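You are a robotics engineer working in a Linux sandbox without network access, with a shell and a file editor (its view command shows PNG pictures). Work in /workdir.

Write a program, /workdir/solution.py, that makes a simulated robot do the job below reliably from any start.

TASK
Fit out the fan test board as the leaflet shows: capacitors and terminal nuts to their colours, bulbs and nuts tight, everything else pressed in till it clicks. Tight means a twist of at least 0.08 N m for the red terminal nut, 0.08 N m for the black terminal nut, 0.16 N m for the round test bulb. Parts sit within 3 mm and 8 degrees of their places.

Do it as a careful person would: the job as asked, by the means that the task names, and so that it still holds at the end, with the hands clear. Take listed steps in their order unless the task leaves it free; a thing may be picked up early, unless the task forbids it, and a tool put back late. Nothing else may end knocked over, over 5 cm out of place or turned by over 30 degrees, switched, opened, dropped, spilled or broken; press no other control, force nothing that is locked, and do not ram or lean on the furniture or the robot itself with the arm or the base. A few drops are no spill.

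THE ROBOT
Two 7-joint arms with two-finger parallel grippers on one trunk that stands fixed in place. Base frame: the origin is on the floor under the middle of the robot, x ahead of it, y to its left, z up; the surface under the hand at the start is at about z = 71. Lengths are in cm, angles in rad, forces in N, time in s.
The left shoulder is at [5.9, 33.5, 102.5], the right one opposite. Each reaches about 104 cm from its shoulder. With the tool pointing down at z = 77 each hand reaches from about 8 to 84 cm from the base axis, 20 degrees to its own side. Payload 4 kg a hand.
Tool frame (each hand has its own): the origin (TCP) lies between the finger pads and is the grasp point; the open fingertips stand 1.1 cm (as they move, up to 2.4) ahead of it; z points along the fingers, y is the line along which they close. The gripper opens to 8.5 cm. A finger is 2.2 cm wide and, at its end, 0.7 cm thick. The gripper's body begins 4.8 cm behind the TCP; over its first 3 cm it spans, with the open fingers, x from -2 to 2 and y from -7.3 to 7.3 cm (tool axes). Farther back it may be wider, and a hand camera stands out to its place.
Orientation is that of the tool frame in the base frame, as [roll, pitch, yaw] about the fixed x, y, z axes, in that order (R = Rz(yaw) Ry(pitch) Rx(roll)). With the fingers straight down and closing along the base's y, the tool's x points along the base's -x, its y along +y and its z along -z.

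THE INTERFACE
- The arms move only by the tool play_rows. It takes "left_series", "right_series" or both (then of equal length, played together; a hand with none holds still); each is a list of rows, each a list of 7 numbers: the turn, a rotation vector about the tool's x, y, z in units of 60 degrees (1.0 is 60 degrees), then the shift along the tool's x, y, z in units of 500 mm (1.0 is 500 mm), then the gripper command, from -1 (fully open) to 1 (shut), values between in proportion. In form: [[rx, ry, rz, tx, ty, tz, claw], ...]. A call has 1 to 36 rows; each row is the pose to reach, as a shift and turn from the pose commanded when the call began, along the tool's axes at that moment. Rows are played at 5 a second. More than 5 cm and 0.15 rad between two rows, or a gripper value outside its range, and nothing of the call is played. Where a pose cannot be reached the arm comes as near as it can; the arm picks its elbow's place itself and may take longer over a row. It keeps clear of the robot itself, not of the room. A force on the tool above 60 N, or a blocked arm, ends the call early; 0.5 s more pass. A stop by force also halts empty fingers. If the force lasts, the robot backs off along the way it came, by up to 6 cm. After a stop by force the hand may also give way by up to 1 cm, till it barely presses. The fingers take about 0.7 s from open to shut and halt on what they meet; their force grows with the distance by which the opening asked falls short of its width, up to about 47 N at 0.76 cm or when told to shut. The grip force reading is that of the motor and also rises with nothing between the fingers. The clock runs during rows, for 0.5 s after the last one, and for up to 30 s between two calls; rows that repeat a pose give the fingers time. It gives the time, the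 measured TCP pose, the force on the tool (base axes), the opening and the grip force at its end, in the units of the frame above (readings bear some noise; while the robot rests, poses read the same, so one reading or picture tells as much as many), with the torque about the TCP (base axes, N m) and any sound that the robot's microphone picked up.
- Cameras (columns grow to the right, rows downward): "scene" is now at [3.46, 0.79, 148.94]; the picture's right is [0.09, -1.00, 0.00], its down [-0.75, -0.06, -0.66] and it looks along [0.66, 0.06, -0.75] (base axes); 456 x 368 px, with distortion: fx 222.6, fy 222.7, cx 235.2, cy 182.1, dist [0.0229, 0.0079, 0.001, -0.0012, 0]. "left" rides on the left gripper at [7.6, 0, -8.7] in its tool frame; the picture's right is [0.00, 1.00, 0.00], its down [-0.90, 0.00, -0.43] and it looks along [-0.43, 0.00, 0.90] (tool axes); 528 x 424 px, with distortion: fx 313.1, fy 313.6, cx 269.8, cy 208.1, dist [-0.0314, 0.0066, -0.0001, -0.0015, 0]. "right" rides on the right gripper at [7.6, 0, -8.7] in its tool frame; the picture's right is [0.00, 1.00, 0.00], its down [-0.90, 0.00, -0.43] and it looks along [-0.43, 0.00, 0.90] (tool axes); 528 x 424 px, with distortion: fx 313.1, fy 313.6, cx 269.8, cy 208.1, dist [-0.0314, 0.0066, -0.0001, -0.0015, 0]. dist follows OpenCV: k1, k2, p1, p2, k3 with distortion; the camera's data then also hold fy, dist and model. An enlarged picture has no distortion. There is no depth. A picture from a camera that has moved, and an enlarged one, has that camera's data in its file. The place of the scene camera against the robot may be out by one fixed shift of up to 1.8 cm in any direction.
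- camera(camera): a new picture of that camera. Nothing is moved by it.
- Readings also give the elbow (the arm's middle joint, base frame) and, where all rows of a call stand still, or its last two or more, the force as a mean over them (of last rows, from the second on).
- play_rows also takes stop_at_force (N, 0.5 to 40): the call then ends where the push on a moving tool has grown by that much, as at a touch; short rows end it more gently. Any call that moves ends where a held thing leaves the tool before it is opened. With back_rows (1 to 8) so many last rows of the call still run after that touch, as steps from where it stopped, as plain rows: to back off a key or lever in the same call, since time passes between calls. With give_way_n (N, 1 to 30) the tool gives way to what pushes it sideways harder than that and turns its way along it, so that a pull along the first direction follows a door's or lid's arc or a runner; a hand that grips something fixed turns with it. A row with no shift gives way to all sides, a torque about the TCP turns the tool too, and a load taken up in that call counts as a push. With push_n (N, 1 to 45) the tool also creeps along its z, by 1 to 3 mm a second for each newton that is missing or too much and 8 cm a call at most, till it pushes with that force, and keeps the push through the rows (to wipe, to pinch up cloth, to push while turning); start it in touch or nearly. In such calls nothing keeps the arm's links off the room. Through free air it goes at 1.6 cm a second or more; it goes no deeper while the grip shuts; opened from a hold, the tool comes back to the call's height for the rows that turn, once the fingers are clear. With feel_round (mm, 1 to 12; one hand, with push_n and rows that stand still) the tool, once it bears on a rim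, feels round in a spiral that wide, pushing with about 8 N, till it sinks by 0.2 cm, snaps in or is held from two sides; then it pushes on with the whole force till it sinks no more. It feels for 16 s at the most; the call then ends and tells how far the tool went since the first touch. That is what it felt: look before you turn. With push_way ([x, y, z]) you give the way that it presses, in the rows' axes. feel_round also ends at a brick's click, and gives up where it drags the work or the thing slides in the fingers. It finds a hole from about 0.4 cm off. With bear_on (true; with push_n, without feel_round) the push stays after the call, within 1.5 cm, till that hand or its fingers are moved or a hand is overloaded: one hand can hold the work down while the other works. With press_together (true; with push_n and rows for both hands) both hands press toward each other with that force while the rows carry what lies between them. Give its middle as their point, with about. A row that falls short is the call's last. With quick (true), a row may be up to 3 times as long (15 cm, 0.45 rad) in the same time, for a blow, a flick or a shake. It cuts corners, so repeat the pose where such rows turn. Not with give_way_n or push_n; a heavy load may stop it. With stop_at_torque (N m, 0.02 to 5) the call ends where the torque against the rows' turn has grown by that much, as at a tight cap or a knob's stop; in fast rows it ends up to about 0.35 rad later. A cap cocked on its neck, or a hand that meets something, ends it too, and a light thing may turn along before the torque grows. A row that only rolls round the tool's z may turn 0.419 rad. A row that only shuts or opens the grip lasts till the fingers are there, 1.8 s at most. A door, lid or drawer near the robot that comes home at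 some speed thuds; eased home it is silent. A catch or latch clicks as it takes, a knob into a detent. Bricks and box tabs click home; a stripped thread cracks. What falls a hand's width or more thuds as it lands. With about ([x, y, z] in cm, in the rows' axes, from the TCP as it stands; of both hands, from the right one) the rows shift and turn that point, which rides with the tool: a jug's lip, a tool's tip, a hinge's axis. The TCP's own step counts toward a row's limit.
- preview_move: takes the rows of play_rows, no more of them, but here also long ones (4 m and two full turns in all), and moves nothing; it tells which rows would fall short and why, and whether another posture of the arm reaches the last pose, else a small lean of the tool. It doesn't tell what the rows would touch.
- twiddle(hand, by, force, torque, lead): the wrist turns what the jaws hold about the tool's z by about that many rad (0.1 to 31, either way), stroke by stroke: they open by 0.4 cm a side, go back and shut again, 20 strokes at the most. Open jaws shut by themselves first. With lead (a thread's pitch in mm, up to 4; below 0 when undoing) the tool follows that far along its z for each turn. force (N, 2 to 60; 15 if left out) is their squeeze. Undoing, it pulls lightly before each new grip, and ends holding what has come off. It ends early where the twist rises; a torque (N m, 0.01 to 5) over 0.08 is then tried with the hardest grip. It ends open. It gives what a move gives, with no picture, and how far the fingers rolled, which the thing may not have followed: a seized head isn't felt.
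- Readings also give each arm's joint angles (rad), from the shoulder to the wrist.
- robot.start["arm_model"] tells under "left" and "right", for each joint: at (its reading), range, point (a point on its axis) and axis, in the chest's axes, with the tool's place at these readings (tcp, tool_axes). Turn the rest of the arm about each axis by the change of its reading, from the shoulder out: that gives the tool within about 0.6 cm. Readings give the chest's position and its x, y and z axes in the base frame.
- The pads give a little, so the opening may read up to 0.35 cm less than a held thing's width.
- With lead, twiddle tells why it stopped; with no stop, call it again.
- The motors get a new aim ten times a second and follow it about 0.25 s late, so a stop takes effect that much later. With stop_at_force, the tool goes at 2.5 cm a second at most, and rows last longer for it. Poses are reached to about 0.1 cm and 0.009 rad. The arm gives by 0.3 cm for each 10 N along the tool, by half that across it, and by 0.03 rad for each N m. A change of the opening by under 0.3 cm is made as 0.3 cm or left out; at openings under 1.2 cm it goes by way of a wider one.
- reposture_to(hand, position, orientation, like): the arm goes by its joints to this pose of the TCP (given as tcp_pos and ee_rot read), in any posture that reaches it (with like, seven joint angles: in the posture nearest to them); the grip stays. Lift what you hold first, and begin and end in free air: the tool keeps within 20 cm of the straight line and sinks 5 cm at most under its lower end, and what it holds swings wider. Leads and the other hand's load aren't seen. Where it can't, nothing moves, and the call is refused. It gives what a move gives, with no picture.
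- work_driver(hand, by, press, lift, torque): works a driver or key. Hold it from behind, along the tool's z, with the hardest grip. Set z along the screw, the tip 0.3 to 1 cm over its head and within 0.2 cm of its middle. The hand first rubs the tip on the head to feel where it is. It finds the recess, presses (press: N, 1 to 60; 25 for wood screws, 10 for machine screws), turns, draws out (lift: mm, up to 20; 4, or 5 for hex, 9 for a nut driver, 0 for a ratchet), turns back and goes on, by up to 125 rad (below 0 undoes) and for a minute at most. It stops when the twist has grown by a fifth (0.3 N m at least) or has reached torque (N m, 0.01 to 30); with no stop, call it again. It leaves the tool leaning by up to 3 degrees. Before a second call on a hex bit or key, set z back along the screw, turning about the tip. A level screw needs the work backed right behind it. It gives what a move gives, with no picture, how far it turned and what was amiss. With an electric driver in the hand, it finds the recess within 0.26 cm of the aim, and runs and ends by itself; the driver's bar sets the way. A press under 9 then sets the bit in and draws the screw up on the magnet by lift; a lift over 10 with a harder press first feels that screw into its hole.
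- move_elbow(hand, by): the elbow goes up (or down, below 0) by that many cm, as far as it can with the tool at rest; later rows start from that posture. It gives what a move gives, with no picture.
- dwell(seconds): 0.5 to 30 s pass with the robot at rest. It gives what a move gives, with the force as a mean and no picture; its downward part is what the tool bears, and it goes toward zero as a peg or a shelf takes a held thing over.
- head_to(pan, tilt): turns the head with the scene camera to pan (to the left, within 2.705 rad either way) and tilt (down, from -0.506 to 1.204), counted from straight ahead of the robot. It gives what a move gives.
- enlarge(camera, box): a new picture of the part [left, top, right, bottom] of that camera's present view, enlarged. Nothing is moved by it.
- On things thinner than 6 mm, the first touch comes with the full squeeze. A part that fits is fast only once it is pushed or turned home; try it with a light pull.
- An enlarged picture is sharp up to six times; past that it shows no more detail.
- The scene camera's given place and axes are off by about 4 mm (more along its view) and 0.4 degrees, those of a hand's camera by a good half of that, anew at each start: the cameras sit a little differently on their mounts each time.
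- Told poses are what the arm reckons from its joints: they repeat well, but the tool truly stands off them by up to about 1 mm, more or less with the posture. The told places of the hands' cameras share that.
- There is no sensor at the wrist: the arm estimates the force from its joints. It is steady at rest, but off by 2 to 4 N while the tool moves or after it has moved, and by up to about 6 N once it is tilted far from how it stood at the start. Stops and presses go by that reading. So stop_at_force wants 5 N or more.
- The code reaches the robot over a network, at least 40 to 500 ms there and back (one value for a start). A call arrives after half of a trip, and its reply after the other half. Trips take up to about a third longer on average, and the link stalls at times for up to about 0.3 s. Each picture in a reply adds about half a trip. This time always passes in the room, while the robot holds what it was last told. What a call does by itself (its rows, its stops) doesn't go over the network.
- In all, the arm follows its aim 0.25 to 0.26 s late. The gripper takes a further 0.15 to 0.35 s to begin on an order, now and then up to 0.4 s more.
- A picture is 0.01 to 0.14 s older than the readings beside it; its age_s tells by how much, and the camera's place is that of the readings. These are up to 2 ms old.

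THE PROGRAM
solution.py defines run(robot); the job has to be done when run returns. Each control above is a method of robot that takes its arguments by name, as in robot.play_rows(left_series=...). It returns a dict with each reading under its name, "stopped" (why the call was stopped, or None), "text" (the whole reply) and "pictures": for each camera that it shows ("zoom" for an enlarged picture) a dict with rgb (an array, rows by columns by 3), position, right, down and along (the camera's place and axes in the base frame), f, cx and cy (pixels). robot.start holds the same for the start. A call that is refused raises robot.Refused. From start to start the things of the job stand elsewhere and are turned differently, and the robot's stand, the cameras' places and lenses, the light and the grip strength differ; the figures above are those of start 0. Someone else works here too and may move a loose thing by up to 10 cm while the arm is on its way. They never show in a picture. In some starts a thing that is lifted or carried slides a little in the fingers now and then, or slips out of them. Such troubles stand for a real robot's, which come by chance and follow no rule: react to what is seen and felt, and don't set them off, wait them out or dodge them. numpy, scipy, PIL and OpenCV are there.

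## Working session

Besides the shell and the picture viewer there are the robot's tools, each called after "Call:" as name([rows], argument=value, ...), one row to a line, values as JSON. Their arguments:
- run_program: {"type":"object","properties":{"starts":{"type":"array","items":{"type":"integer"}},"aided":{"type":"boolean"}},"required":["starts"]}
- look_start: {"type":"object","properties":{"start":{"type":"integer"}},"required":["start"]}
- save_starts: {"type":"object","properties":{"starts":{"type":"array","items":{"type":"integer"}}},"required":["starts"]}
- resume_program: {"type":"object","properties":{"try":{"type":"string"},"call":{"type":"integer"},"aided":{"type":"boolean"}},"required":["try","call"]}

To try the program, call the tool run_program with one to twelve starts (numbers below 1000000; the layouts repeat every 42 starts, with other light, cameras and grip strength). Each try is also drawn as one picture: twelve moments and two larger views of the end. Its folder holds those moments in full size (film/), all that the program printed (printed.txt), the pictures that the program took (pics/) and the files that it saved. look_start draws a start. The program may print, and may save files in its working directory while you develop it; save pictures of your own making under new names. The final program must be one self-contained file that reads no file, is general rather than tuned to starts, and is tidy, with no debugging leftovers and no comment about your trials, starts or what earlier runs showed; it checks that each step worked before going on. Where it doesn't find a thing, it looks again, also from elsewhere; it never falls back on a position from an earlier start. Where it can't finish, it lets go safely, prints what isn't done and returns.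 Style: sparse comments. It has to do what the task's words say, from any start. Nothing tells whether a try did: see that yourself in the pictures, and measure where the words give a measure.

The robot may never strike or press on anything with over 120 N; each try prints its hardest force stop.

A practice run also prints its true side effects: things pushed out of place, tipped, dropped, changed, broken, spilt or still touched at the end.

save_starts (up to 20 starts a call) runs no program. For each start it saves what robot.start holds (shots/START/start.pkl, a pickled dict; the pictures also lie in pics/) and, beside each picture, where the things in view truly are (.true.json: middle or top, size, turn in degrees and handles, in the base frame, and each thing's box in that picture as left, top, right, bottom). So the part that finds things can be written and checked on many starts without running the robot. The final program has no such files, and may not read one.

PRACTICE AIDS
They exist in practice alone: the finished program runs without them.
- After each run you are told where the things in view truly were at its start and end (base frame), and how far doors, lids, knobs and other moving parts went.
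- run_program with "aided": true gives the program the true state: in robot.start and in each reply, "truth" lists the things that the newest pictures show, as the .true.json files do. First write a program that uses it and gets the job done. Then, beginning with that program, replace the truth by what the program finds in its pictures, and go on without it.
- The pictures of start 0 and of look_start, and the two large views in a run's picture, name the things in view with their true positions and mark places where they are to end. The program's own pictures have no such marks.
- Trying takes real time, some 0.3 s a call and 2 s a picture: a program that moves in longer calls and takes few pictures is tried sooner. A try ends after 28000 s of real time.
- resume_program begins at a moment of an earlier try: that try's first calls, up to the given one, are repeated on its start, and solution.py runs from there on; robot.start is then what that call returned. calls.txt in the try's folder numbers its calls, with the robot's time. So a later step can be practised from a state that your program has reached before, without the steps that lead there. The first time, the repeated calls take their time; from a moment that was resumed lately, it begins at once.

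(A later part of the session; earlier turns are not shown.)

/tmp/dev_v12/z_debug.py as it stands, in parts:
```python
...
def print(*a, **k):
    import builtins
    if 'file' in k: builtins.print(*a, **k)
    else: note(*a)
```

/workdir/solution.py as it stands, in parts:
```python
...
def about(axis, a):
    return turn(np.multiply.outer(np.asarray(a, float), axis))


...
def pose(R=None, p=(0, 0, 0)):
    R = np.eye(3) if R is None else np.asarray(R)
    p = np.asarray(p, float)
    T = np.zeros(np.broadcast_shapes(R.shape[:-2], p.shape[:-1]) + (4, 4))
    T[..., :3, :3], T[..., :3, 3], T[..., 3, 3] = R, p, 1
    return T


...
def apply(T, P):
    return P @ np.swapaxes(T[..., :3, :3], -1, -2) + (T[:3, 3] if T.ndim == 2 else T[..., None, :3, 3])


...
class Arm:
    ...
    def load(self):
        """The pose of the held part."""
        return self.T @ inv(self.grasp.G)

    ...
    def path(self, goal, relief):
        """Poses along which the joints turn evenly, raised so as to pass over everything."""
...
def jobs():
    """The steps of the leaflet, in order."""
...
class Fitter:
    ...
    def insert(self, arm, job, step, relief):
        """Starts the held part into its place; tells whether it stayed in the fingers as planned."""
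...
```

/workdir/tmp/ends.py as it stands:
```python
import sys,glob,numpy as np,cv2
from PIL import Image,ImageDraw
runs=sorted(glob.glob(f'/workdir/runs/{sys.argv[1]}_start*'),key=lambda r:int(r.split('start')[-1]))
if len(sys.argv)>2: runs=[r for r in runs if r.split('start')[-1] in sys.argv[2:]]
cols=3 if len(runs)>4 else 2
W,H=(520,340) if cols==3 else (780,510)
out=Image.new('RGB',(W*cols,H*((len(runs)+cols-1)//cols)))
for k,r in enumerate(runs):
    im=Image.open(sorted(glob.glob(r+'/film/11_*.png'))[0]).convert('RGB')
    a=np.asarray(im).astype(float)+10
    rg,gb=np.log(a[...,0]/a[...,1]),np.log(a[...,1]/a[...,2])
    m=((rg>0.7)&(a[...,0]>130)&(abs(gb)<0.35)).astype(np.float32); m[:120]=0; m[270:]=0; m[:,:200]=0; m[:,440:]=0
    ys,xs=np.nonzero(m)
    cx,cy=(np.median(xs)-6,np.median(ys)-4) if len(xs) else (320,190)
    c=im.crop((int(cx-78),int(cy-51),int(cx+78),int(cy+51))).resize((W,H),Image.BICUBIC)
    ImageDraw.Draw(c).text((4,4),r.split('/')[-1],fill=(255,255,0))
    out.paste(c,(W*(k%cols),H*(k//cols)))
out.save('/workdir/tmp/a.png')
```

Call:
run_program(starts=[300,304,308,312,316,320,324,328,331,337,339,345])

```text
start 300: the program ran to its end; ended at 2328 s after 1068 calls; force stops 0; side effects: none; picture: runs/037_start300/film.png
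truly, at the start (base frame, cm): fan test board middle [65.5, -6.0, 74.7], turned -90.0 degrees; white rocker module middle [57.7, -38.6, 72.9], turned 69.0 degrees; white rocker module middle [62.9, -41.7, 72.9], turned 174.0 degrees; white rocker module middle [50.8, -20.9, 72.1], turned 6.0 degrees; white rocker module middle [71.8, -47.6, 72.9], turned -106.0 degrees; cream regulator module middle [46.6, -35.0, 73.7], turned -86.0 degrees; black regulator knob middle [53.6, -27.7, 72.7], turned 24.0 degrees; red neon lens middle [58.8, -43.9, 72.6], turned -120.0 degrees; white test capacitor middle [75.8, -25.3, 72.2], turned 12.0 degrees; yellow test capacitor middle [80.2, -34.7, 72.2], turned -137.0 degrees; blue test capacitor middle [75.4, -41.2, 72.2], turned -52.0 degrees; green test capacitor middle [77.0, -31.2, 72.2], turned -3.0 degrees; porcelain fuse carrier middle [56.5, 32.4, 72.8], turned 17.0 degrees; porcelain fuse carrier middle [53.5, 16.6, 72.8], turned 94.0 degrees; porcelain fuse carrier middle [61.0, 17.5, 73.7], turned -93.0 degrees; black shorting link middle [48.9, 19.4, 72.5], turned -177.0 degrees
truly, at the end (base frame, cm): fan test board middle [65.3, -5.9, 74.7], turned -90.0 degrees; white rocker module middle [65.3, -14.9, 76.0], turned -90.0 degrees; white rocker module middle [65.2, -19.2, 76.0], turned -90.0 degrees; white rocker module middle [65.3, -6.3, 76.0], turned 89.0 degrees; white rocker module middle [65.3, -10.6, 76.0], turned -90.0 degrees; cream regulator module middle [65.3, 5.3, 76.3], turned 90.0 degrees; black regulator knob middle [65.3, 5.3, 78.0], turned -169.0 degrees; red neon lens middle [65.3, -0.9, 75.9], turned -47.0 degrees; white test capacitor middle [72.5, -6.3, 77.9], turned -64.0 degrees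; yellow test capacitor middle [72.5, -10.6, 77.9], turned -150.0 degrees; blue test capacitor middle [72.5, -14.9, 77.9], turned -59.0 degrees; green test capacitor middle [72.4, -19.2, 78.0], turned -162.0 degrees; porcelain fuse carrier middle [58.1, 7.2, 77.7], turned 90.0 degrees; porcelain fuse carrier middle [58.1, 3.0, 77.7], turned -90.0 degrees; porcelain fuse carrier middle [58.1, -1.2, 77.7], turned 90.0 degrees; black shorting link middle [58.1, -6.2, 76.3], turned 89.0 degrees

start 304: the program ran to its end; ended at 2344 s after 1231 calls; force stops 0; side effects: none; picture: runs/037_start304/film.png
truly, at the start (base frame, cm): fan test board middle [70.5, -11.0, 74.7], turned -90.0 degrees; white rocker module middle [66.5, -46.3, 72.9], turned -107.0 degrees; white rocker module middle [61.2, -40.1, 72.9], turned -93.0 degrees; white rocker module middle [66.0, -38.3, 72.9], turned 172.0 degrees; white rocker module middle [69.3, -56.0, 72.4], turned -82.0 degrees; cream regulator module middle [52.8, -41.5, 73.7], turned -42.0 degrees; black regulator knob middle [51.5, -31.6, 72.7], turned 72.0 degrees; red neon lens middle [61.7, -32.4, 72.6], turned 174.0 degrees; white test capacitor middle [80.0, -38.5, 72.2], turned 109.0 degrees; yellow test capacitor middle [90.1, -44.3, 72.2], turned -52.0 degrees; blue test capacitor middle [80.5, -31.2, 72.2], turned -136.0 degrees; green test capacitor middle [85.2, -54.0, 72.2], turned -36.0 degrees; porcelain fuse carrier middle [64.8, 27.4, 73.7], turned -90.0 degrees; porcelain fuse carrier middle [64.9, 19.4, 73.7], turned -90.0 degrees; porcelain fuse carrier middle [59.1, 29.0, 72.9], turned -16.0 degrees; black shorting link middle [59.5, 12.0, 72.5], turned -38.0 degrees
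truly, at the end (base frame, cm): fan test board middle [70.4, -11.0, 74.7], turned -90.0 degrees; white rocker module middle [70.4, -15.7, 76.0], turned -90.0 degrees; white rocker module middle [70.4, -24.3, 76.0], turned 90.0 degrees; white rocker module middle [70.4, -20.0, 76.0], turned 90.0 degrees; white rocker module middle [70.4, -11.4, 76.0], turned -90.0 degrees; cream regulator module middle [70.4, 0.2, 76.3], turned -90.0 degrees; black regulator knob middle [70.4, 0.2, 78.0], turned 12.0 degrees; red neon lens middle [70.4, -6.0, 75.9], turned -36.0 degrees; white test capacitor middle [77.6, -11.4, 77.9], turned -64.0 degrees; yellow test capacitor middle [77.6, -15.7, 77.9], turned -104.0 degrees; blue test capacitor middle [77.6, -20.0, 77.9], turned -117.0 degrees; green test capacitor middle [77.6, -24.3, 77.9], turned 34.0 degrees; porcelain fuse carrier middle [63.2, -6.4, 77.7], turned 90.0 degrees; porcelain fuse carrier middle [63.3, -2.2, 77.7], turned 90.0 degrees; porcelain fuse carrier middle [63.3, 2.0, 77.7], turned -90.0 degrees; black shorting link middle [63.2, -11.4, 76.3], turned -90.0 degrees

start 308: the program ran to its end; ended at 2046 s after 913 calls; force stops 0; side effects: none; picture: runs/037_start308/film.png
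truly, at the start (base frame, cm): fan test board middle [60.5, -1.0, 74.7], turned -90.0 degrees; white rocker module middle [57.4, -34.5, 72.9], turned 92.0 degrees; white rocker module middle [43.8, -31.4, 72.9], turned 163.0 degrees; white rocker module middle [61.0, -28.1, 72.9], turned 82.0 degrees; white rocker module middle [45.6, -42.8, 72.9], turned -120.0 degrees; cream regulator module middle [47.7, -25.4, 73.7], turned -2.0 degrees; black regulator knob middle [50.1, -33.0, 72.7], turned 161.0 degrees; red neon lens middle [55.3, -21.6, 72.6], turned 177.0 degrees; white test capacitor middle [67.3, -29.5, 73.0], turned -36.0 degrees; yellow test capacitor middle [70.5, -34.8, 72.2], turned -47.0 degrees; blue test capacitor middle [63.3, -23.5, 73.0], turned 163.0 degrees; green test capacitor middle [70.5, -21.6, 72.2], turned -38.0 degrees; porcelain fuse carrier middle [54.7, 37.5, 73.7], turned -90.0 degrees; porcelain fuse carrier middle [52.3, 32.1, 73.0], turned 45.0 degrees; porcelain fuse carrier middle [43.6, 16.1, 72.6], turned -90.0 degrees; black shorting link middle [46.2, 39.0, 73.6], turned -90.0 degrees
truly, at the end (base frame, cm): fan test board middle [60.4, -0.9, 74.7], turned -90.0 degrees; white rocker module middle [60.4, -1.3, 76.0], turned -90.0 degrees; white rocker module middle [60.5, -9.9, 76.0], turned 90.0 degrees; white rocker module middle [60.5, -5.6, 76.0], turned -90.0 degrees; white rocker module middle [60.5, -14.2, 76.0], turned -90.0 degrees; cream regulator module middle [60.4, 10.3, 76.3], turned -90.0 degrees; black regulator knob middle [60.4, 10.3, 78.0], turned -111.0 degrees; red neon lens middle [60.4, 4.1, 75.9], turned 12.0 degrees; white test capacitor middle [67.6, -1.3, 78.0], turned -10.0 degrees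; yellow test capacitor middle [67.7, -5.6, 77.9], turned -41.0 degrees; blue test capacitor middle [67.7, -9.9, 77.9], turned -145.0 degrees; green test capacitor middle [67.7, -14.2, 78.0], turned 12.0 degrees; porcelain fuse carrier middle [53.2, 3.7, 77.7], turned -90.0 degrees; porcelain fuse carrier middle [53.2, 12.1, 77.7], turned 90.0 degrees; porcelain fuse carrier middle [53.3, 7.9, 77.7], turned -90.0 degrees; black shorting link middle [53.2, -1.3, 76.3], turned 90.0 degrees

start 312: the program ran to its end; ended at 1979 s after 974 calls; force stops 0; side effects: none; picture: runs/037_start312/film.png
truly, at the start (base frame, cm): fan test board middle [70.5, 9.0, 74.7], turned -90.0 degrees; white rocker module middle [59.2, -16.5, 72.9], turned -132.0 degrees; white rocker module middle [51.7, -23.0, 72.9], turned 155.0 degrees; white rocker module middle [66.1, -15.0, 72.9], turned -177.0 degrees; white rocker module middle [66.2, -30.8, 73.3], turned -90.0 degrees; cream regulator module middle [53.2, -6.5, 73.3], turned 69.0 degrees; black regulator knob middle [60.2, -21.2, 72.7], turned -1.0 degrees; red neon lens middle [52.3, -27.3, 72.6], turned 52.0 degrees; white test capacitor middle [76.0, -28.2, 73.0], turned 156.0 degrees; yellow test capacitor middle [76.7, -23.3, 73.0], turned 128.0 degrees; blue test capacitor middle [87.4, -15.8, 72.2], turned -82.0 degrees; green test capacitor middle [81.5, -16.9, 72.2], turned -119.0 degrees; porcelain fuse carrier middle [62.1, 28.3, 72.8], turned -94.0 degrees; porcelain fuse carrier middle [55.2, 37.5, 72.8], turned 169.0 degrees; porcelain fuse carrier middle [65.4, 32.2, 73.7], turned -90.0 degrees; black shorting link middle [54.2, 20.9, 71.7], turned 38.0 degrees
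truly, at the end (base frame, cm): fan test board middle [70.5, 9.0, 74.7], turned -90.0 degrees; white rocker module middle [70.4, 4.3, 76.0], turned -90.0 degrees; white rocker module middle [70.4, -4.3, 76.0], turned 90.0 degrees; white rocker module middle [70.5, 0.0, 76.0], turned -90.0 degrees; white rocker module middle [70.5, 8.6, 76.0], turned -90.0 degrees; cream regulator module middle [70.4, 20.2, 76.3], turned -90.0 degrees; black regulator knob middle [70.4, 20.2, 78.0], turned -31.0 degrees; red neon lens middle [70.5, 14.0, 75.9], turned -162.0 degrees; white test capacitor middle [77.7, 8.6, 77.9], turned -124.0 degrees; yellow test capacitor middle [77.7, 4.3, 77.9], turned -35.0 degrees; blue test capacitor middle [77.7, 0.0, 77.9], turned 14.0 degrees; green test capacitor middle [77.6, -4.3, 77.9], turned 30.0 degrees; porcelain fuse carrier middle [63.3, 17.8, 77.7], turned 90.0 degrees; porcelain fuse carrier middle [63.3, 22.0, 77.7], turned -90.0 degrees; porcelain fuse carrier middle [63.3, 13.6, 77.7], turned 90.0 degrees; black shorting link middle [63.3, 8.6, 76.3], turned -90.0 degrees

start 316: the program ran to its end; ended at 2111 s after 891 calls; force stops 1, the hardest at 60 N; side effects: none; picture: runs/037_start316/film.png
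truly, at the start (base frame, cm): fan test board middle [60.5, -6.0, 74.7], turned -90.0 degrees; white rocker module middle [60.2, -29.2, 72.9], turned 2.0 degrees; white rocker module middle [50.6, -43.3, 72.9], turned 29.0 degrees; white rocker module middle [43.4, -19.3, 72.1], turned 92.0 degrees; white rocker module middle [41.1, -46.1, 72.9], turned -179.0 degrees; cream regulator module middle [42.2, -33.4, 73.7], turned 122.0 degrees; black regulator knob middle [54.2, -36.3, 72.7], turned -60.0 degrees; red neon lens middle [60.8, -34.3, 72.6], turned -11.0 degrees; white test capacitor middle [69.3, -38.7, 72.6], turned -50.0 degrees; yellow test capacitor middle [71.6, -32.3, 72.2], turned -175.0 degrees; blue test capacitor middle [70.8, -44.6, 72.2], turned 37.0 degrees; green test capacitor middle [64.9, -24.7, 73.0], turned -4.0 degrees; porcelain fuse carrier middle [56.9, 33.0, 73.7], turned -91.0 degrees; porcelain fuse carrier middle [49.6, 21.2, 72.8], turned 173.0 degrees; porcelain fuse carrier middle [44.9, 9.4, 72.0], turned -150.0 degrees; black shorting link middle [44.1, 31.8, 72.5], turned 141.0 degrees
truly, at the end (base frame, cm): fan test board middle [60.5, -6.0, 74.7], turned -90.0 degrees; white rocker module middle [60.5, -15.0, 76.0], turned -90.0 degrees; white rocker module middle [60.5, -6.4, 76.0], turned 90.0 degrees; white rocker module middle [60.5, -10.7, 76.0], turned 90.0 degrees; white rocker module middle [60.5, -19.3, 76.0], turned -90.0 degrees; cream regulator module middle [60.5, 5.2, 76.3], turned 90.0 degrees; black regulator knob middle [60.5, 5.2, 78.0], turned -164.0 degrees; red neon lens middle [60.5, -1.0, 75.9], turned -71.0 degrees; white test capacitor middle [67.7, -6.4, 77.9], turned -5.0 degrees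; yellow test capacitor middle [67.7, -10.7, 78.0], turned 46.0 degrees; blue test capacitor middle [67.7, -15.0, 77.9], turned -45.0 degrees; green test capacitor middle [67.7, -19.3, 77.9], turned -161.0 degrees; porcelain fuse carrier middle [53.3, -1.4, 77.7], turned 90.0 degrees; porcelain fuse carrier middle [53.3, 2.8, 77.7], turned -90.0 degrees; porcelain fuse carrier middle [53.3, 7.0, 77.7], turned 90.0 degrees; black shorting link middle [53.3, -10.7, 76.3], turned 90.0 degrees

start 320: the program ran to its end; ended at 1963 s after 935 calls; force stops 0; side effects: none; picture: runs/037_start320/film.png
truly, at the start (base frame, cm): fan test board middle [57.6, 8.5, 74.7], turned 171.0 degrees; white rocker module middle [43.8, -23.6, 72.9], turned -99.0 degrees; white rocker module middle [59.6, -18.0, 72.9], turned -55.0 degrees; white rocker module middle [57.3, -28.4, 72.9], turned -19.0 degrees; white rocker module middle [51.4, -33.5, 72.9], turned -122.0 degrees; cream regulator module middle [42.8, -10.0, 73.7], turned -103.0 degrees; black regulator knob middle [50.2, -17.8, 72.7], turned 164.0 degrees; red neon lens middle [58.6, -11.3, 72.6], turned 17.0 degrees; white test capacitor middle [62.5, -28.6, 73.0], turned 145.0 degrees; yellow test capacitor middle [69.5, -30.6, 72.6], turned -49.0 degrees; blue test capacitor middle [74.6, -10.1, 72.2], turned -171.0 degrees; green test capacitor middle [66.8, -18.9, 73.0], turned -172.0 degrees; porcelain fuse carrier middle [58.0, 45.1, 73.7], turned -90.0 degrees; porcelain fuse carrier middle [46.6, 39.3, 72.9], turned -167.0 degrees; porcelain fuse carrier middle [53.7, 26.6, 72.8], turned 0.0 degrees; black shorting link middle [44.7, 46.0, 72.5], turned -152.0 degrees
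truly, at the end (base frame, cm): fan test board middle [57.5, 8.4, 74.7], turned 170.0 degrees; white rocker module middle [57.1, 8.5, 76.0], turned -9.0 degrees; white rocker module middle [48.6, 10.0, 76.0], turned 171.0 degrees; white rocker module middle [52.9, 9.2, 76.0], turned -10.0 degrees; white rocker module middle [44.4, 10.7, 76.0], turned 170.0 degrees; cream regulator module middle [68.5, 6.6, 76.3], turned -10.0 degrees; black regulator knob middle [68.5, 6.6, 78.0], turned -55.0 degrees; red neon lens middle [62.4, 7.6, 75.9], turned -22.0 degrees; white test capacitor middle [55.9, 1.4, 77.9], turned 98.0 degrees; yellow test capacitor middle [51.6, 2.1, 77.9], turned -63.0 degrees; blue test capacitor middle [47.4, 2.9, 77.9], turned 154.0 degrees; green test capacitor middle [43.2, 3.6, 77.9], turned -170.0 degrees; porcelain fuse carrier middle [63.2, 14.7, 77.6], turned 170.0 degrees; porcelain fuse carrier middle [71.5, 13.3, 77.6], turned -10.0 degrees; porcelain fuse carrier middle [67.4, 14.0, 77.7], turned -10.0 degrees; black shorting link middle [58.3, 15.6, 76.3], turned 170.0 degrees

start 324: the program ran to its end; ended at 2050 s after 887 calls; force stops 0; side effects: none; picture: runs/037_start324/film.png
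truly, at the start (base frame, cm): fan test board middle [60.5, 9.0, 74.7], turned -90.0 degrees; white rocker module middle [43.8, -18.6, 72.9], turned -95.0 degrees; white rocker module middle [55.6, -28.7, 72.9], turned -169.0 degrees; white rocker module middle [51.5, -26.7, 72.9], turned -177.0 degrees; white rocker module middle [54.3, -35.7, 72.6], turned -90.0 degrees; cream regulator module middle [44.8, -1.0, 72.9], turned -110.0 degrees; black regulator knob middle [45.3, -6.8, 71.9], turned 0.0 degrees; red neon lens middle [47.1, -13.7, 72.6], turned -60.0 degrees; white test capacitor middle [62.4, -23.2, 73.0], turned -152.0 degrees; yellow test capacitor middle [75.5, -10.0, 72.2], turned 25.0 degrees; blue test capacitor middle [63.9, -17.0, 73.0], turned 82.0 degrees; green test capacitor middle [73.5, -19.7, 72.2], turned 2.0 degrees; porcelain fuse carrier middle [57.5, 48.0, 73.7], turned -89.0 degrees; porcelain fuse carrier middle [44.8, 35.8, 72.8], turned 28.0 degrees; porcelain fuse carrier middle [57.7, 32.0, 73.7], turned -89.0 degrees; black shorting link middle [51.8, 48.3, 72.5], turned 153.0 degrees
truly, at the end (base frame, cm): fan test board middle [60.4, 9.0, 74.7], turned -90.0 degrees; white rocker module middle [60.4, 4.3, 76.0], turned -90.0 degrees; white rocker module middle [60.4, 8.6, 76.0], turned 90.0 degrees; white rocker module middle [60.4, 0.0, 76.0], turned 90.0 degrees; white rocker module middle [60.4, -4.3, 76.0], turned -90.0 degrees; cream regulator module middle [60.5, 20.2, 76.3], turned 90.0 degrees; black regulator knob middle [60.5, 20.2, 78.0], turned -91.0 degrees; red neon lens middle [60.5, 14.0, 75.9], turned 115.0 degrees; white test capacitor middle [67.6, 8.6, 77.9], turned -162.0 degrees; yellow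 test capacitor middle [67.6, 4.3, 77.9], turned -105.0 degrees; blue test capacitor middle [67.6, 0.0, 77.9], turned -89.0 degrees; green test capacitor middle [67.6, -4.3, 77.9], turned -45.0 degrees; porcelain fuse carrier middle [53.3, 17.9, 77.7], turned -90.0 degrees; porcelain fuse carrier middle [53.3, 22.1, 77.7], turned 90.0 degrees; porcelain fuse carrier middle [53.3, 13.7, 77.7], turned -90.0 degrees; black shorting link middle [53.2, 8.7, 76.3], turned 90.0 degrees

start 328: the program ran to its end; ended at 2237 s after 955 calls; force stops 0; side effects: none; picture: runs/037_start328/film.png
truly, at the start (base frame, cm): fan test board middle [60.5, 9.0, 74.7], turned -90.0 degrees; white rocker module middle [44.0, -2.0, 72.1], turned 1.0 degrees; white rocker module middle [51.2, -11.0, 72.9], turned -75.0 degrees; white rocker module middle [59.3, -24.5, 72.9], turned 138.0 degrees; white rocker module middle [44.2, -31.2, 72.9], turned -143.0 degrees; cream regulator module middle [44.9, -7.6, 73.5], turned -71.0 degrees; black regulator knob middle [50.9, -23.2, 72.7], turned 21.0 degrees; red neon lens middle [59.2, -10.5, 72.6], turned -14.0 degrees; white test capacitor middle [72.0, -19.3, 72.2], turned -17.0 degrees; yellow test capacitor middle [76.1, -10.7, 72.2], turned -40.0 degrees; blue test capacitor middle [76.2, -29.1, 72.2], turned -82.0 degrees; green test capacitor middle [76.6, -22.5, 72.2], turned 175.0 degrees; porcelain fuse carrier middle [56.2, 48.4, 73.7], turned -91.0 degrees; porcelain fuse carrier middle [56.0, 40.4, 73.7], turned -91.0 degrees; porcelain fuse carrier middle [53.1, 35.7, 72.8], turned -112.0 degrees; black shorting link middle [50.1, 47.9, 72.5], turned -167.0 degrees
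truly, at the end (base frame, cm): fan test board middle [60.4, 9.0, 74.7], turned -90.0 degrees; white rocker module middle [60.3, -4.3, 76.0], turned 90.0 degrees; white rocker module middle [60.4, 4.3, 76.0], turned -91.0 degrees; white rocker module middle [60.4, 0.0, 76.0], turned 90.0 degrees; white rocker module middle [60.4, 8.6, 76.0], turned -90.0 degrees; cream regulator module middle [60.5, 20.2, 76.3], turned 90.0 degrees; black regulator knob middle [60.5, 20.2, 78.0], turned 50.0 degrees; red neon lens middle [60.5, 14.0, 75.9], turned -120.0 degrees; white test capacitor middle [67.6, 8.6, 77.9], turned 124.0 degrees; yellow test capacitor middle [67.6, 4.3, 77.9], turned -46.0 degrees; blue test capacitor middle [67.6, 0.0, 77.9], turned -45.0 degrees; green test capacitor middle [67.5, -4.3, 77.9], turned 29.0 degrees; porcelain fuse carrier middle [53.3, 13.7, 77.7], turned 90.0 degrees; porcelain fuse carrier middle [53.3, 17.9, 77.7], turned -90.0 degrees; porcelain fuse carrier middle [53.3, 22.1, 77.7], turned 90.0 degrees; black shorting link middle [53.2, 4.4, 76.3], turned 89.0 degrees

start 331: the program ran to its end; ended at 2053 s after 1014 calls; force stops 1, the hardest at 60 N; side effects: none; picture: runs/037_start331/film.png
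truly, at the start (base frame, cm): fan test board middle [65.5, -1.0, 74.7], turned -90.0 degrees; white rocker module middle [46.8, -37.6, 72.9], turned -169.0 degrees; white rocker module middle [53.1, -31.4, 72.9], turned 86.0 degrees; white rocker module middle [66.8, -39.5, 72.9], turned 99.0 degrees; white rocker module middle [61.7, -45.0, 72.7], turned -90.0 degrees; cream regulator module middle [48.7, -22.8, 73.7], turned -10.0 degrees; black regulator knob middle [61.6, -32.9, 72.7], turned 36.0 degrees; red neon lens middle [66.7, -21.0, 72.6], turned -113.0 degrees; white test capacitor middle [82.0, -35.3, 72.2], turned 149.0 degrees; yellow test capacitor middle [81.4, -20.5, 72.2], turned 156.0 degrees; blue test capacitor middle [74.4, -23.5, 72.6], turned 45.0 degrees; green test capacitor middle [80.1, -29.7, 72.2], turned 178.0 degrees; porcelain fuse carrier middle [49.5, 32.0, 72.8], turned -32.0 degrees; porcelain fuse carrier middle [56.3, 21.6, 72.8], turned -63.0 degrees; porcelain fuse carrier middle [62.9, 21.6, 73.7], turned -90.0 degrees; black shorting link middle [50.4, 39.3, 72.5], turned 107.0 degrees
truly, at the end (base frame, cm): fan test board middle [65.4, -1.0, 74.7], turned -90.0 degrees; white rocker module middle [65.3, -5.7, 76.0], turned -90.0 degrees; white rocker module middle [65.4, -1.4, 76.0], turned -90.0 degrees; white rocker module middle [65.3, -14.3, 76.0], turned -90.0 degrees; white rocker module middle [65.3, -10.0, 76.0], turned -90.0 degrees; cream regulator module middle [65.4, 10.2, 76.3], turned -90.0 degrees; black regulator knob middle [65.4, 10.2, 78.0], turned 141.0 degrees; red neon lens middle [65.4, 4.0, 75.9], turned -65.0 degrees; white test capacitor middle [72.6, -1.4, 77.9], turned -121.0 degrees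; yellow test capacitor middle [72.5, -5.7, 77.9], turned -134.0 degrees; blue test capacitor middle [72.5, -10.0, 77.9], turned -23.0 degrees; green test capacitor middle [72.5, -14.3, 77.9], turned -55.0 degrees; porcelain fuse carrier middle [58.2, 7.8, 77.6], turned -90.0 degrees; porcelain fuse carrier middle [58.2, 12.0, 77.7], turned -90.0 degrees; porcelain fuse carrier middle [58.2, 3.6, 77.6], turned 90.0 degrees; black shorting link middle [58.2, -1.4, 76.3], turned -90.0 degrees

start 337: the program ran to its end; ended at 2379 s after 1068 calls; force stops 0; side effects: none; picture: runs/037_start337/film.png
truly, at the start (base frame, cm): fan test board middle [70.5, 4.0, 74.7], turned -90.0 degrees; white rocker module middle [52.6, -6.2, 72.1], turned -64.0 degrees; white rocker module middle [65.0, -24.3, 72.9], turned -68.0 degrees; white rocker module middle [52.2, -30.7, 72.9], turned 135.0 degrees; white rocker module middle [59.2, -36.6, 72.9], turned -20.0 degrees; cream regulator module middle [53.7, -12.9, 73.5], turned 25.0 degrees; black regulator knob middle [72.1, -23.1, 72.7], turned 79.0 degrees; red neon lens middle [52.6, -24.6, 72.6], turned 81.0 degrees; white test capacitor middle [79.5, -19.9, 72.6], turned -51.0 degrees; yellow test capacitor middle [74.4, -35.5, 73.0], turned 178.0 degrees; blue test capacitor middle [86.7, -28.6, 72.2], turned 101.0 degrees; green test capacitor middle [86.4, -20.4, 72.2], turned -13.0 degrees; porcelain fuse carrier middle [63.3, 38.4, 72.9], turned 107.0 degrees; porcelain fuse carrier middle [61.5, 28.2, 72.8], turned -164.0 degrees; porcelain fuse carrier middle [52.6, 34.2, 72.8], turned 151.0 degrees; black shorting link middle [52.2, 27.2, 72.5], turned 161.0 degrees
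truly, at the end (base frame, cm): fan test board middle [70.5, 4.0, 74.7], turned -90.0 degrees; white rocker module middle [70.5, -0.7, 76.0], turned -90.0 degrees; white rocker module middle [70.5, -9.3, 76.0], turned 90.0 degrees; white rocker module middle [70.5, -5.0, 76.1], turned -90.0 degrees; white rocker module middle [70.5, 3.6, 76.0], turned -90.0 degrees; cream regulator module middle [70.5, 15.2, 76.3], turned 90.0 degrees; black regulator knob middle [70.5, 15.2, 78.0], turned 167.0 degrees; red neon lens middle [70.5, 9.0, 75.9], turned 48.0 degrees; white test capacitor middle [77.7, 3.6, 77.9], turned 113.0 degrees; yellow test capacitor middle [77.7, -0.7, 77.9], turned -62.0 degrees; blue test capacitor middle [77.7, -5.0, 77.9], turned -88.0 degrees; green test capacitor middle [77.7, -9.3, 77.9], turned -60.0 degrees; porcelain fuse carrier middle [63.3, 8.6, 77.7], turned 90.0 degrees; porcelain fuse carrier middle [63.3, 12.8, 77.7], turned 90.0 degrees; porcelain fuse carrier middle [63.3, 17.0, 77.7], turned -90.0 degrees; black shorting link middle [63.3, 3.6, 76.3], turned 90.0 degrees

start 339: the program ran to its end; ended at 2272 s after 1120 calls; force stops 0; side effects: none; picture: runs/037_start339/film.png
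truly, at the start (base frame, cm): fan test board middle [70.5, -1.0, 74.7], turned -90.0 degrees; white rocker module middle [63.6, -26.3, 72.9], turned -79.0 degrees; white rocker module middle [56.9, -26.2, 72.9], turned -6.0 degrees; white rocker module middle [67.1, -34.2, 72.9], turned -95.0 degrees; white rocker module middle [70.1, -41.1, 72.9], turned 11.0 degrees; cream regulator module middle [52.3, -16.6, 73.4], turned 37.0 degrees; black regulator knob middle [61.6, -34.1, 72.7], turned -127.0 degrees; red neon lens middle [51.7, -29.7, 72.6], turned 70.0 degrees; white test capacitor middle [88.2, -29.3, 72.2], turned 0.0 degrees; yellow test capacitor middle [73.3, -31.4, 73.0], turned 120.0 degrees; blue test capacitor middle [79.4, -33.4, 72.6], turned 54.0 degrees; green test capacitor middle [81.6, -19.5, 72.2], turned 2.0 degrees; porcelain fuse carrier middle [64.7, 37.5, 73.7], turned -90.0 degrees; porcelain fuse carrier middle [52.1, 20.6, 72.8], turned -176.0 degrees; porcelain fuse carrier middle [61.6, 22.3, 72.8], turned 142.0 degrees; black shorting link middle [53.4, 36.9, 72.5], turned 130.0 degrees
truly, at the end (base frame, cm): fan test board middle [70.4, -1.0, 74.7], turned -90.0 degrees; white rocker module middle [70.4, -1.4, 76.0], turned 90.0 degrees; white rocker module middle [70.4, -5.7, 76.0], turned 90.0 degrees; white rocker module middle [70.4, -10.0, 76.0], turned -89.0 degrees; white rocker module middle [70.4, -14.3, 76.0], turned -89.0 degrees; cream regulator module middle [70.4, 10.2, 76.3], turned 90.0 degrees; black regulator knob middle [70.4, 10.2, 78.0], turned -7.0 degrees; red neon lens middle [70.4, 4.0, 75.9], turned -12.0 degrees; white test capacitor middle [77.6, -1.4, 77.9], turned -131.0 degrees; yellow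 test capacitor middle [77.6, -5.7, 77.9], turned -45.0 degrees; blue test capacitor middle [77.6, -9.9, 77.9], turned 18.0 degrees; green test capacitor middle [77.6, -14.2, 77.9], turned -125.0 degrees; porcelain fuse carrier middle [63.2, 3.6, 77.7], turned 90.0 degrees; porcelain fuse carrier middle [63.2, 12.0, 77.7], turned -90.0 degrees; porcelain fuse carrier middle [63.2, 7.8, 77.7], turned -90.0 degrees; black shorting link middle [63.2, -5.7, 76.3], turned 90.0 degrees

start 345: the program ran to its end; ended at 2027 s after 943 calls; force stops 0; side effects: none; picture: runs/037_start345/film.png
truly, at the start (base frame, cm): fan test board middle [65.5, -1.0, 74.7], turned -90.0 degrees; white rocker module middle [47.9, -10.5, 72.1], turned -115.0 degrees; white rocker module middle [61.3, -32.7, 72.9], turned -72.0 degrees; white rocker module middle [46.5, -17.2, 72.6], turned 90.0 degrees; white rocker module middle [51.2, -44.9, 72.7], turned -90.0 degrees; cream regulator module middle [49.8, -24.8, 73.7], turned -57.0 degrees; black regulator knob middle [57.7, -27.8, 72.7], turned -133.0 degrees; red neon lens middle [60.3, -39.5, 72.6], turned -77.0 degrees; white test capacitor middle [75.7, -32.3, 72.2], turned -179.0 degrees; yellow test capacitor middle [69.4, -29.7, 73.0], turned 101.0 degrees; blue test capacitor middle [68.6, -25.2, 73.0], turned -160.0 degrees; green test capacitor middle [76.9, -26.8, 72.2], turned -44.0 degrees; porcelain fuse carrier middle [59.7, 37.5, 73.7], turned -90.0 degrees; porcelain fuse carrier middle [59.7, 29.5, 73.7], turned -90.0 degrees; porcelain fuse carrier middle [51.7, 21.6, 72.8], turned 133.0 degrees; black shorting link middle [46.3, 32.7, 72.5], turned 170.0 degrees
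truly, at the end (base frame, cm): fan test board middle [65.4, -1.0, 74.7], turned -90.0 degrees; white rocker module middle [65.4, -1.4, 76.0], turned -90.0 degrees; white rocker module middle [65.4, -10.0, 76.0], turned 90.0 degrees; white rocker module middle [65.4, -5.7, 76.0], turned -90.0 degrees; white rocker module middle [65.4, -14.3, 76.0], turned -90.0 degrees; cream regulator module middle [65.4, 10.2, 76.3], turned 90.0 degrees; black regulator knob middle [65.4, 10.2, 78.0], turned -132.0 degrees; red neon lens middle [65.4, 4.0, 75.9], turned -146.0 degrees; white test capacitor middle [72.6, -1.4, 77.9], turned -116.0 degrees; yellow test capacitor middle [72.6, -5.7, 77.9], turned 19.0 degrees; blue test capacitor middle [72.6, -10.0, 77.9], turned -154.0 degrees; green test capacitor middle [72.6, -14.3, 78.0], turned -45.0 degrees; porcelain fuse carrier middle [58.2, 7.8, 77.7], turned -90.0 degrees; porcelain fuse carrier middle [58.2, 3.6, 77.7], turned 90.0 degrees; porcelain fuse carrier middle [58.2, 12.0, 77.7], turned 90.0 degrees; black shorting link middle [58.2, -5.7, 76.3], turned -90.0 degrees
```

```bash
cd /workdir && md5sum solution.py && for r in runs/037_*; do echo "$r: printed=[$(cat $r/printed.txt 2>/dev/null)] twiddles=$(grep -c twiddle $r/calls.txt) last_twiddle=$(grep twiddle $r/calls.txt | tail -1 | awk '{print $2}') end=$(tail -1 $r/calls.txt | awk '{print $2}')"; done; python3 tmp/ends.py 037; ls runs/037_start320 runs/037_start320/film
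```

```text
ccd93546cce8914b0c54455451a7e7de  solution.py
runs/037_start300: printed=[] twiddles=2 last_twiddle=1897.5 end=2327.8
runs/037_start304: printed=[] twiddles=2 last_twiddle=1862.6 end=2343.9
runs/037_start308: printed=[] twiddles=2 last_twiddle=1712.7 end=2046.0
runs/037_start312: printed=[] twiddles=2 last_twiddle=1604.3 end=1978.8
runs/037_start316: printed=[] twiddles=2 last_twiddle=1742.1 end=2110.5
runs/037_start320: printed=[] twiddles=2 last_twiddle=1610.1 end=1963.4
runs/037_start324: printed=[] twiddles=2 last_twiddle=1700.8 end=2049.3
runs/037_start328: printed=[] twiddles=2 last_twiddle=1867.8 end=2236.4
runs/037_start331: printed=[] twiddles=2 last_twiddle=1701.5 end=2052.9
runs/037_start337: printed=[] twiddles=2 last_twiddle=1917.4 end=2378.5
runs/037_start339: printed=[] twiddles=2 last_twiddle=1837.5 end=2271.7
runs/037_start345: printed=[] twiddles=2 last_twiddle=1628.6 end=2026.7
runs/037_start320:
calls.txt
film
film.png
pics
printed.txt
solution.py

runs/037_start320/film:
00_0s.png
01_77s.png
02_131s.png
03_213s.png
04_302s.png
05_474s.png
06_652s.png
07_943s.png
08_1106s.png
09_1366s.png
10_1610s.png
11_1963s.png
```

View /workdir/tmp/a.png

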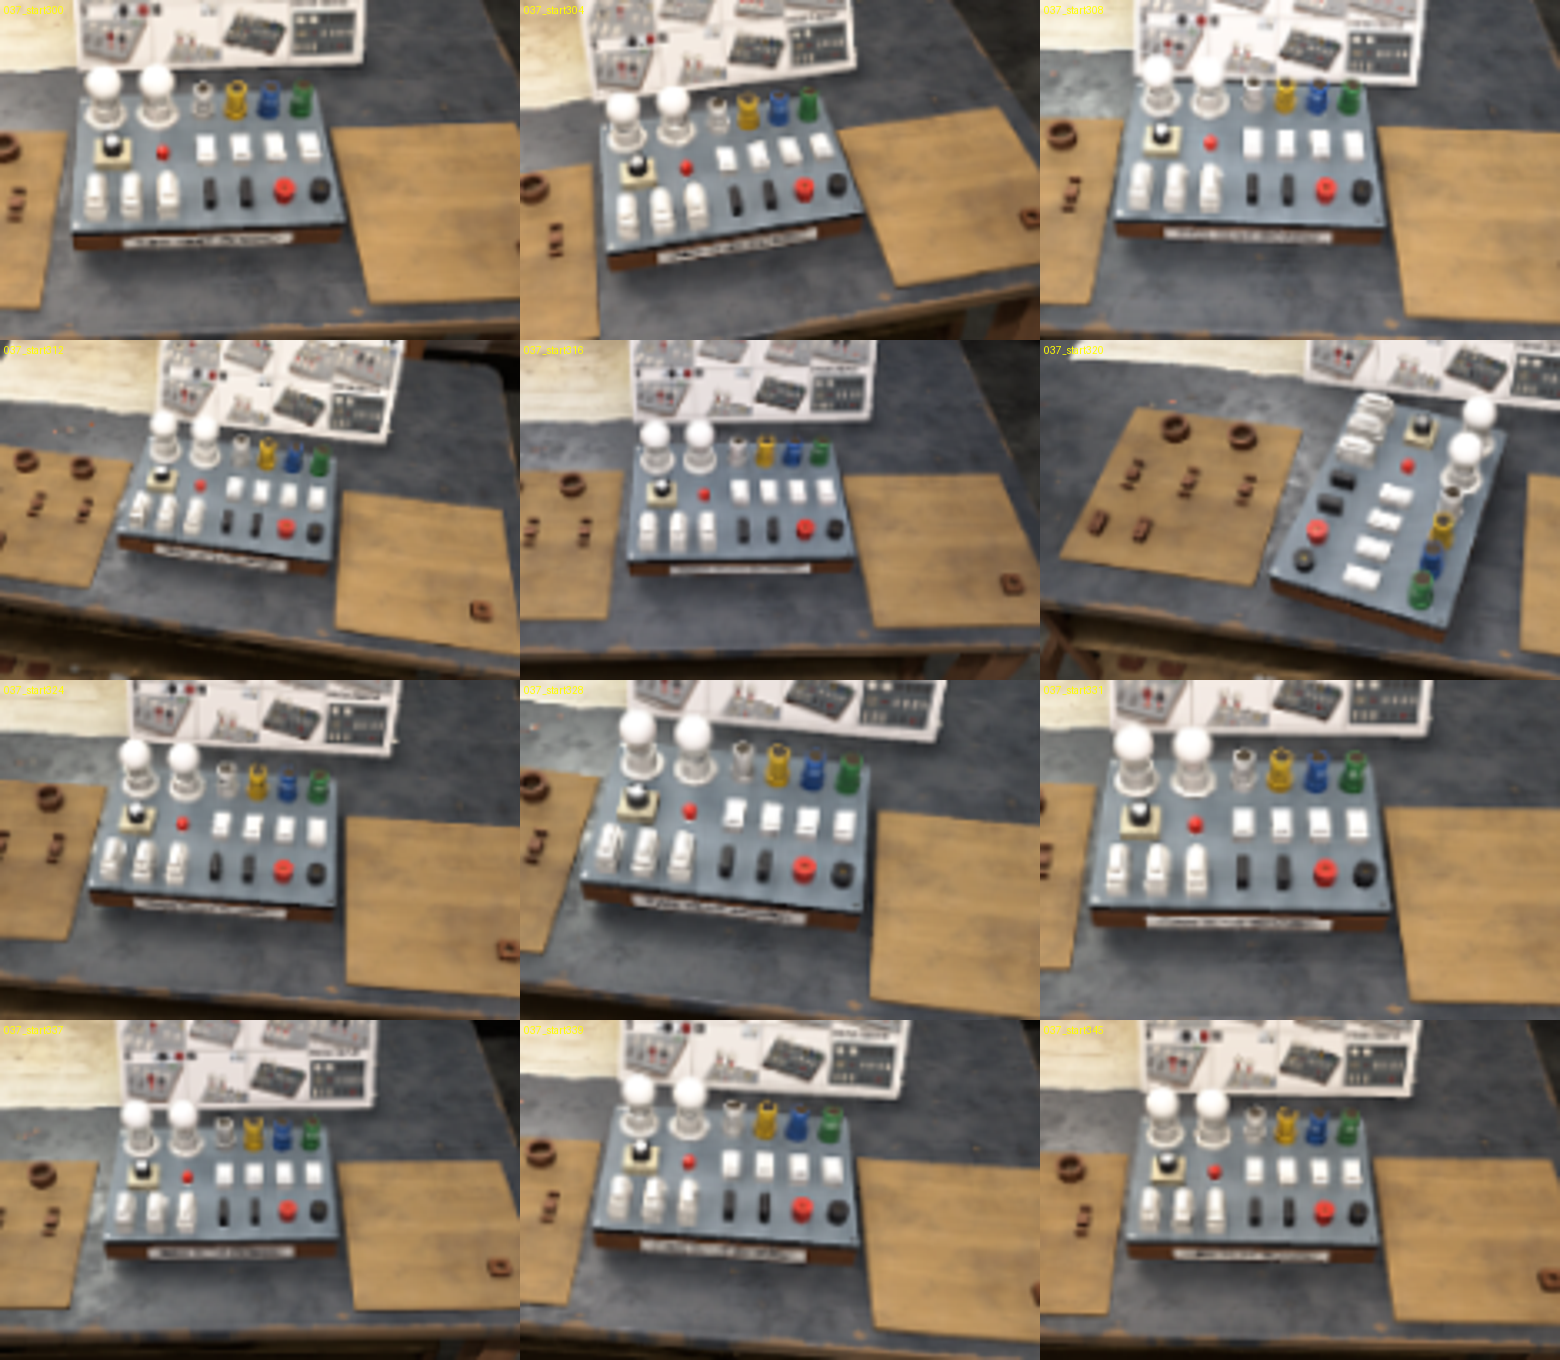

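View /workdir/runs/037_start320/film.png

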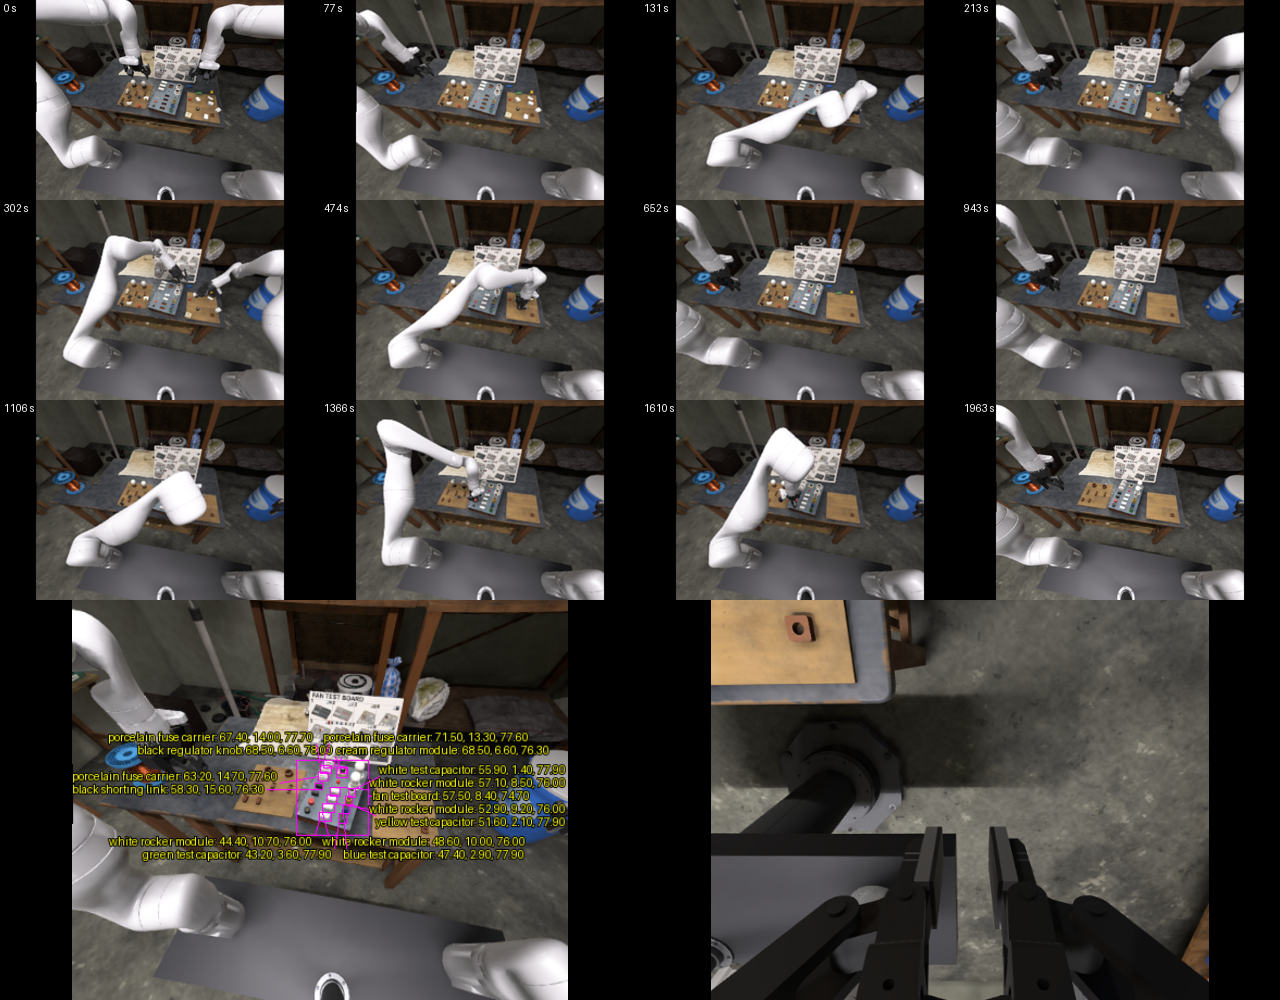

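```bash
cd /workdir && ls runs/037_start300/pics | head -5; ls runs/037_start300/pics | tail -4; f=$(ls runs/037_start300/pics/*zoom*.json | head -1); cat $f; echo; grep -n "^def jobs" -A22 solution.py; grep -v -E "play_rows|camera|enlarge" runs/037_start300/calls.txt | head
```

```text
000_left.json
000_left.png
000_right.json
000_right.png
000_scene.json
963_zoom.json
963_zoom.png
978_zoom.json
978_zoom.png
{"position": [55.17, -19.92, 89.55], "right": [0.1006, -0.9944, 0.031], "down": [-0.9629, -0.0895, 0.2546], "along": [-0.2504, -0.0555, -0.9666], "f": 828.1, "cx": 276.4, "cy": 226.1, "age_s": 0.128}
1894:def jobs():
1895-    """The steps of the leaflet, in order."""
1896-    return [*[Job("rocker", 0, y, -1.1, 0, 0.3, -0.1) for y in BAYS],
1897-            Job("regulator", 0, 11.2, -1.1, 0, 0.3, -0.1),
1898-            Job("knob", 0, 11.2, 1.6, 2.7, 0.5, -0.3),
1899-            Job("lens", 0, 5, -1.0, 0, 0.45, -0.3),
1900-            *[Job(c + " capacitor", ROW, y, 0.1, 1.4, 0.5, 0.0) for c, y in zip(RING_COLOURS, BAYS)],
1901-            *[Job("fuse", -ROW, y, 1.4, 2.5, 0.3, 0.1) for y in FUSE_BAYS],
1902-            *[Job("link", -ROW, y, 0.25, 1.3, 0.5, -0.3) for y in BAYS[:2]],
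1903-            *[Job(c + " nut", -ROW, y, 0.55, 1.8, 0.3, 0.35, 0.12, 35) for c, y in TERMINALS.items()],
1904-            *[Job("bulb", ROW, y, 0.8, 2.95, 0.85, 0.35, 0.36, 17) for y in SOCKETS]]
1905-
1906-
1907-# ---------------------------------------------------------------- the job
1908-
1909-# Per side, from the bench's middle: where the camera stands, what it looks at, and how the hand is turned.
1910-SURVEY = {"right": [((-20, -30, 32), (-9, -30), 0), ((-4, -42, 32), (-7, -32), 0), ((3, -40, 32), (11, -32), 0),
1911-                    ((-8, -32, 32), (11, -30), 0), ((1, -20, 32), (10, -28), 0), ((1, -26, 32), (-7, -28), 0),
1912-                    ((-12, -12, 32), (-11, -18), 0), ((-8, -8, 32), (0, 0), 70), ((-3, -2, 19), (-1, -6), 85),
1913-                    ((-8, -2, 32), (0, 0), -70), ((-3, -8, 19), (-1, -4), -85)],
1914-          "left": [((-20, 30, 32), (-9, 30), 0), ((-4, 42, 32), (-7, 32), 0), ((-4, 38, 32), (6, 32), 0),
1915-                   ((2, 22, 32), (5, 30), 0), ((1, 26, 32), (-7, 28), 0), ((-10, 24, 32), (4, 30), 0),
1916-                   ((-12, 12, 32), (-11, 18), 0), ((-8, 8, 32), (0, 0), -70), ((-3, -2, 19), (-1, 2), -85),
757 1662.7 s twiddle
881 1897.5 s twiddle
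```

```bash
cd /workdir && cat > tmp/order.py <<'E'
import sys, glob, json, os, numpy as np
sys.path.insert(0, '/workdir')
import solution as S
from PIL import Image
B = {300:(65.4,-5.95,0),304:(70.45,-11,0),308:(60.45,-.95,0),312:(70.5,9,0),316:(60.5,-6,0),320:(57.55,8.45,-99.5),324:(60.45,9,0),328:(60.45,9,0),331:(65.45,-1,0),337:(70.5,4,0),339:(70.45,-1,0),345:(65.45,-1,0)}
J = S.jobs()
for s, (x, y, a) in B.items():
    r = f'/workdir/runs/037_start{s}'
    board = S.pose(S.about(S.EZ, a * S.DEG), (x, y, 75.5))
    spots = np.array([S.apply(board @ j.seat, j.depth * S.EZ) for j in J])
    t = {int(l.split()[0]): float(l.split()[1]) for l in open(r + '/calls.txt') if l.split()[0].isdigit()}
    seq, plain = [], []
    for f in sorted(glob.glob(r + '/pics/*.json'), key=lambda f: int(os.path.basename(f).split('_')[0])):
        n = int(os.path.basename(f).split('_')[0]); d = json.load(open(f))
        if 'zoom' not in f:
            if n > 60: plain.append(n)
            continue
        w, h = Image.open(f[:-4] + 'png').size
        ray = np.array(d['along']) + np.array(d['right']) * (w / 2 - d['cx']) / d['f'] + np.array(d['down']) * (h / 2 - d['cy']) / d['f']
        ray /= np.linalg.norm(ray); v = spots - d['position']
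        off = np.linalg.norm(np.cross(v, ray), axis=1); k = int(off.argmin())
        if off[k] < 0.9 and v[k] @ ray < 24: seq.append((k, n))
    order = [k for i, (k, n) in enumerate(seq) if i == 0 or seq[i - 1][0] != k]
    looks = [round(t.get(n, -1)) for i, n in enumerate(plain) if i == 0 or n - plain[i - 1] > 8]
    print(s, order, 'searches at', looks)
E
python3 tmp/order.py
```

```text
300 [0, 1, 2, 3, 5, 4, 5, 4, 5, 4, 5, 6, 7, 8, 9, 10, 11, 12, 13, 14, 15, 16, 17, 18, 19] searches at [258, 306]
304 [0, 1, 14, 1, 2, 3, 5, 4, 5, 4, 5, 6, 7, 8, 9, 10, 11, 12, 13, 14, 15, 16, 17, 18, 19] searches at [399, 854, 1112]
308 [0, 1, 2, 3, 5, 4, 5, 4, 5, 6, 7, 8, 9, 10, 11, 12, 13, 14, 15, 16, 17, 18, 19] searches at [1240]
312 [0, 1, 2, 3, 4, 5, 4, 5, 4, 5, 6, 7, 8, 9, 10, 11, 12, 13, 14, 15, 16, 17, 18, 19] searches at [464]
316 [0, 1, 2, 3, 5, 4, 5, 4, 5, 6, 7, 8, 9, 10, 11, 12, 13, 14, 15, 16, 17, 18, 19] searches at []
320 [0, 1, 2, 3, 4, 5, 4, 5, 6, 7, 8, 9, 10, 11, 12, 13, 14, 15, 16, 17, 18, 19] searches at []
324 [0, 1, 2, 3, 4, 5, 4, 5, 6, 7, 8, 9, 10, 11, 12, 13, 14, 15, 16, 17, 19, 18, 19] searches at []
328 [0, 1, 2, 3, 4, 5, 4, 5, 6, 7, 8, 9, 10, 11, 12, 13, 14, 15, 16, 17, 18, 19] searches at [190]
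331 [0, 1, 2, 3, 5, 4, 5, 4, 5, 6, 7, 8, 9, 10, 11, 12, 13, 14, 15, 16, 17, 18, 19] searches at [156]
337 [0, 1, 2, 3, 4, 5, 4, 5, 4, 5, 6, 7, 8, 9, 10, 11, 12, 13, 14, 15, 16, 17, 18, 19] searches at [175, 1324]
339 [0, 1, 2, 3, 4, 5, 4, 5, 6, 7, 8, 9, 10, 11, 12, 13, 14, 15, 16, 17, 18, 19] searches at [262, 904]
345 [0, 1, 2, 3, 5, 4, 5, 4, 5, 6, 7, 8, 9, 10, 11, 12, 13, 14, 15, 16, 17, 18, 19] searches at []
```

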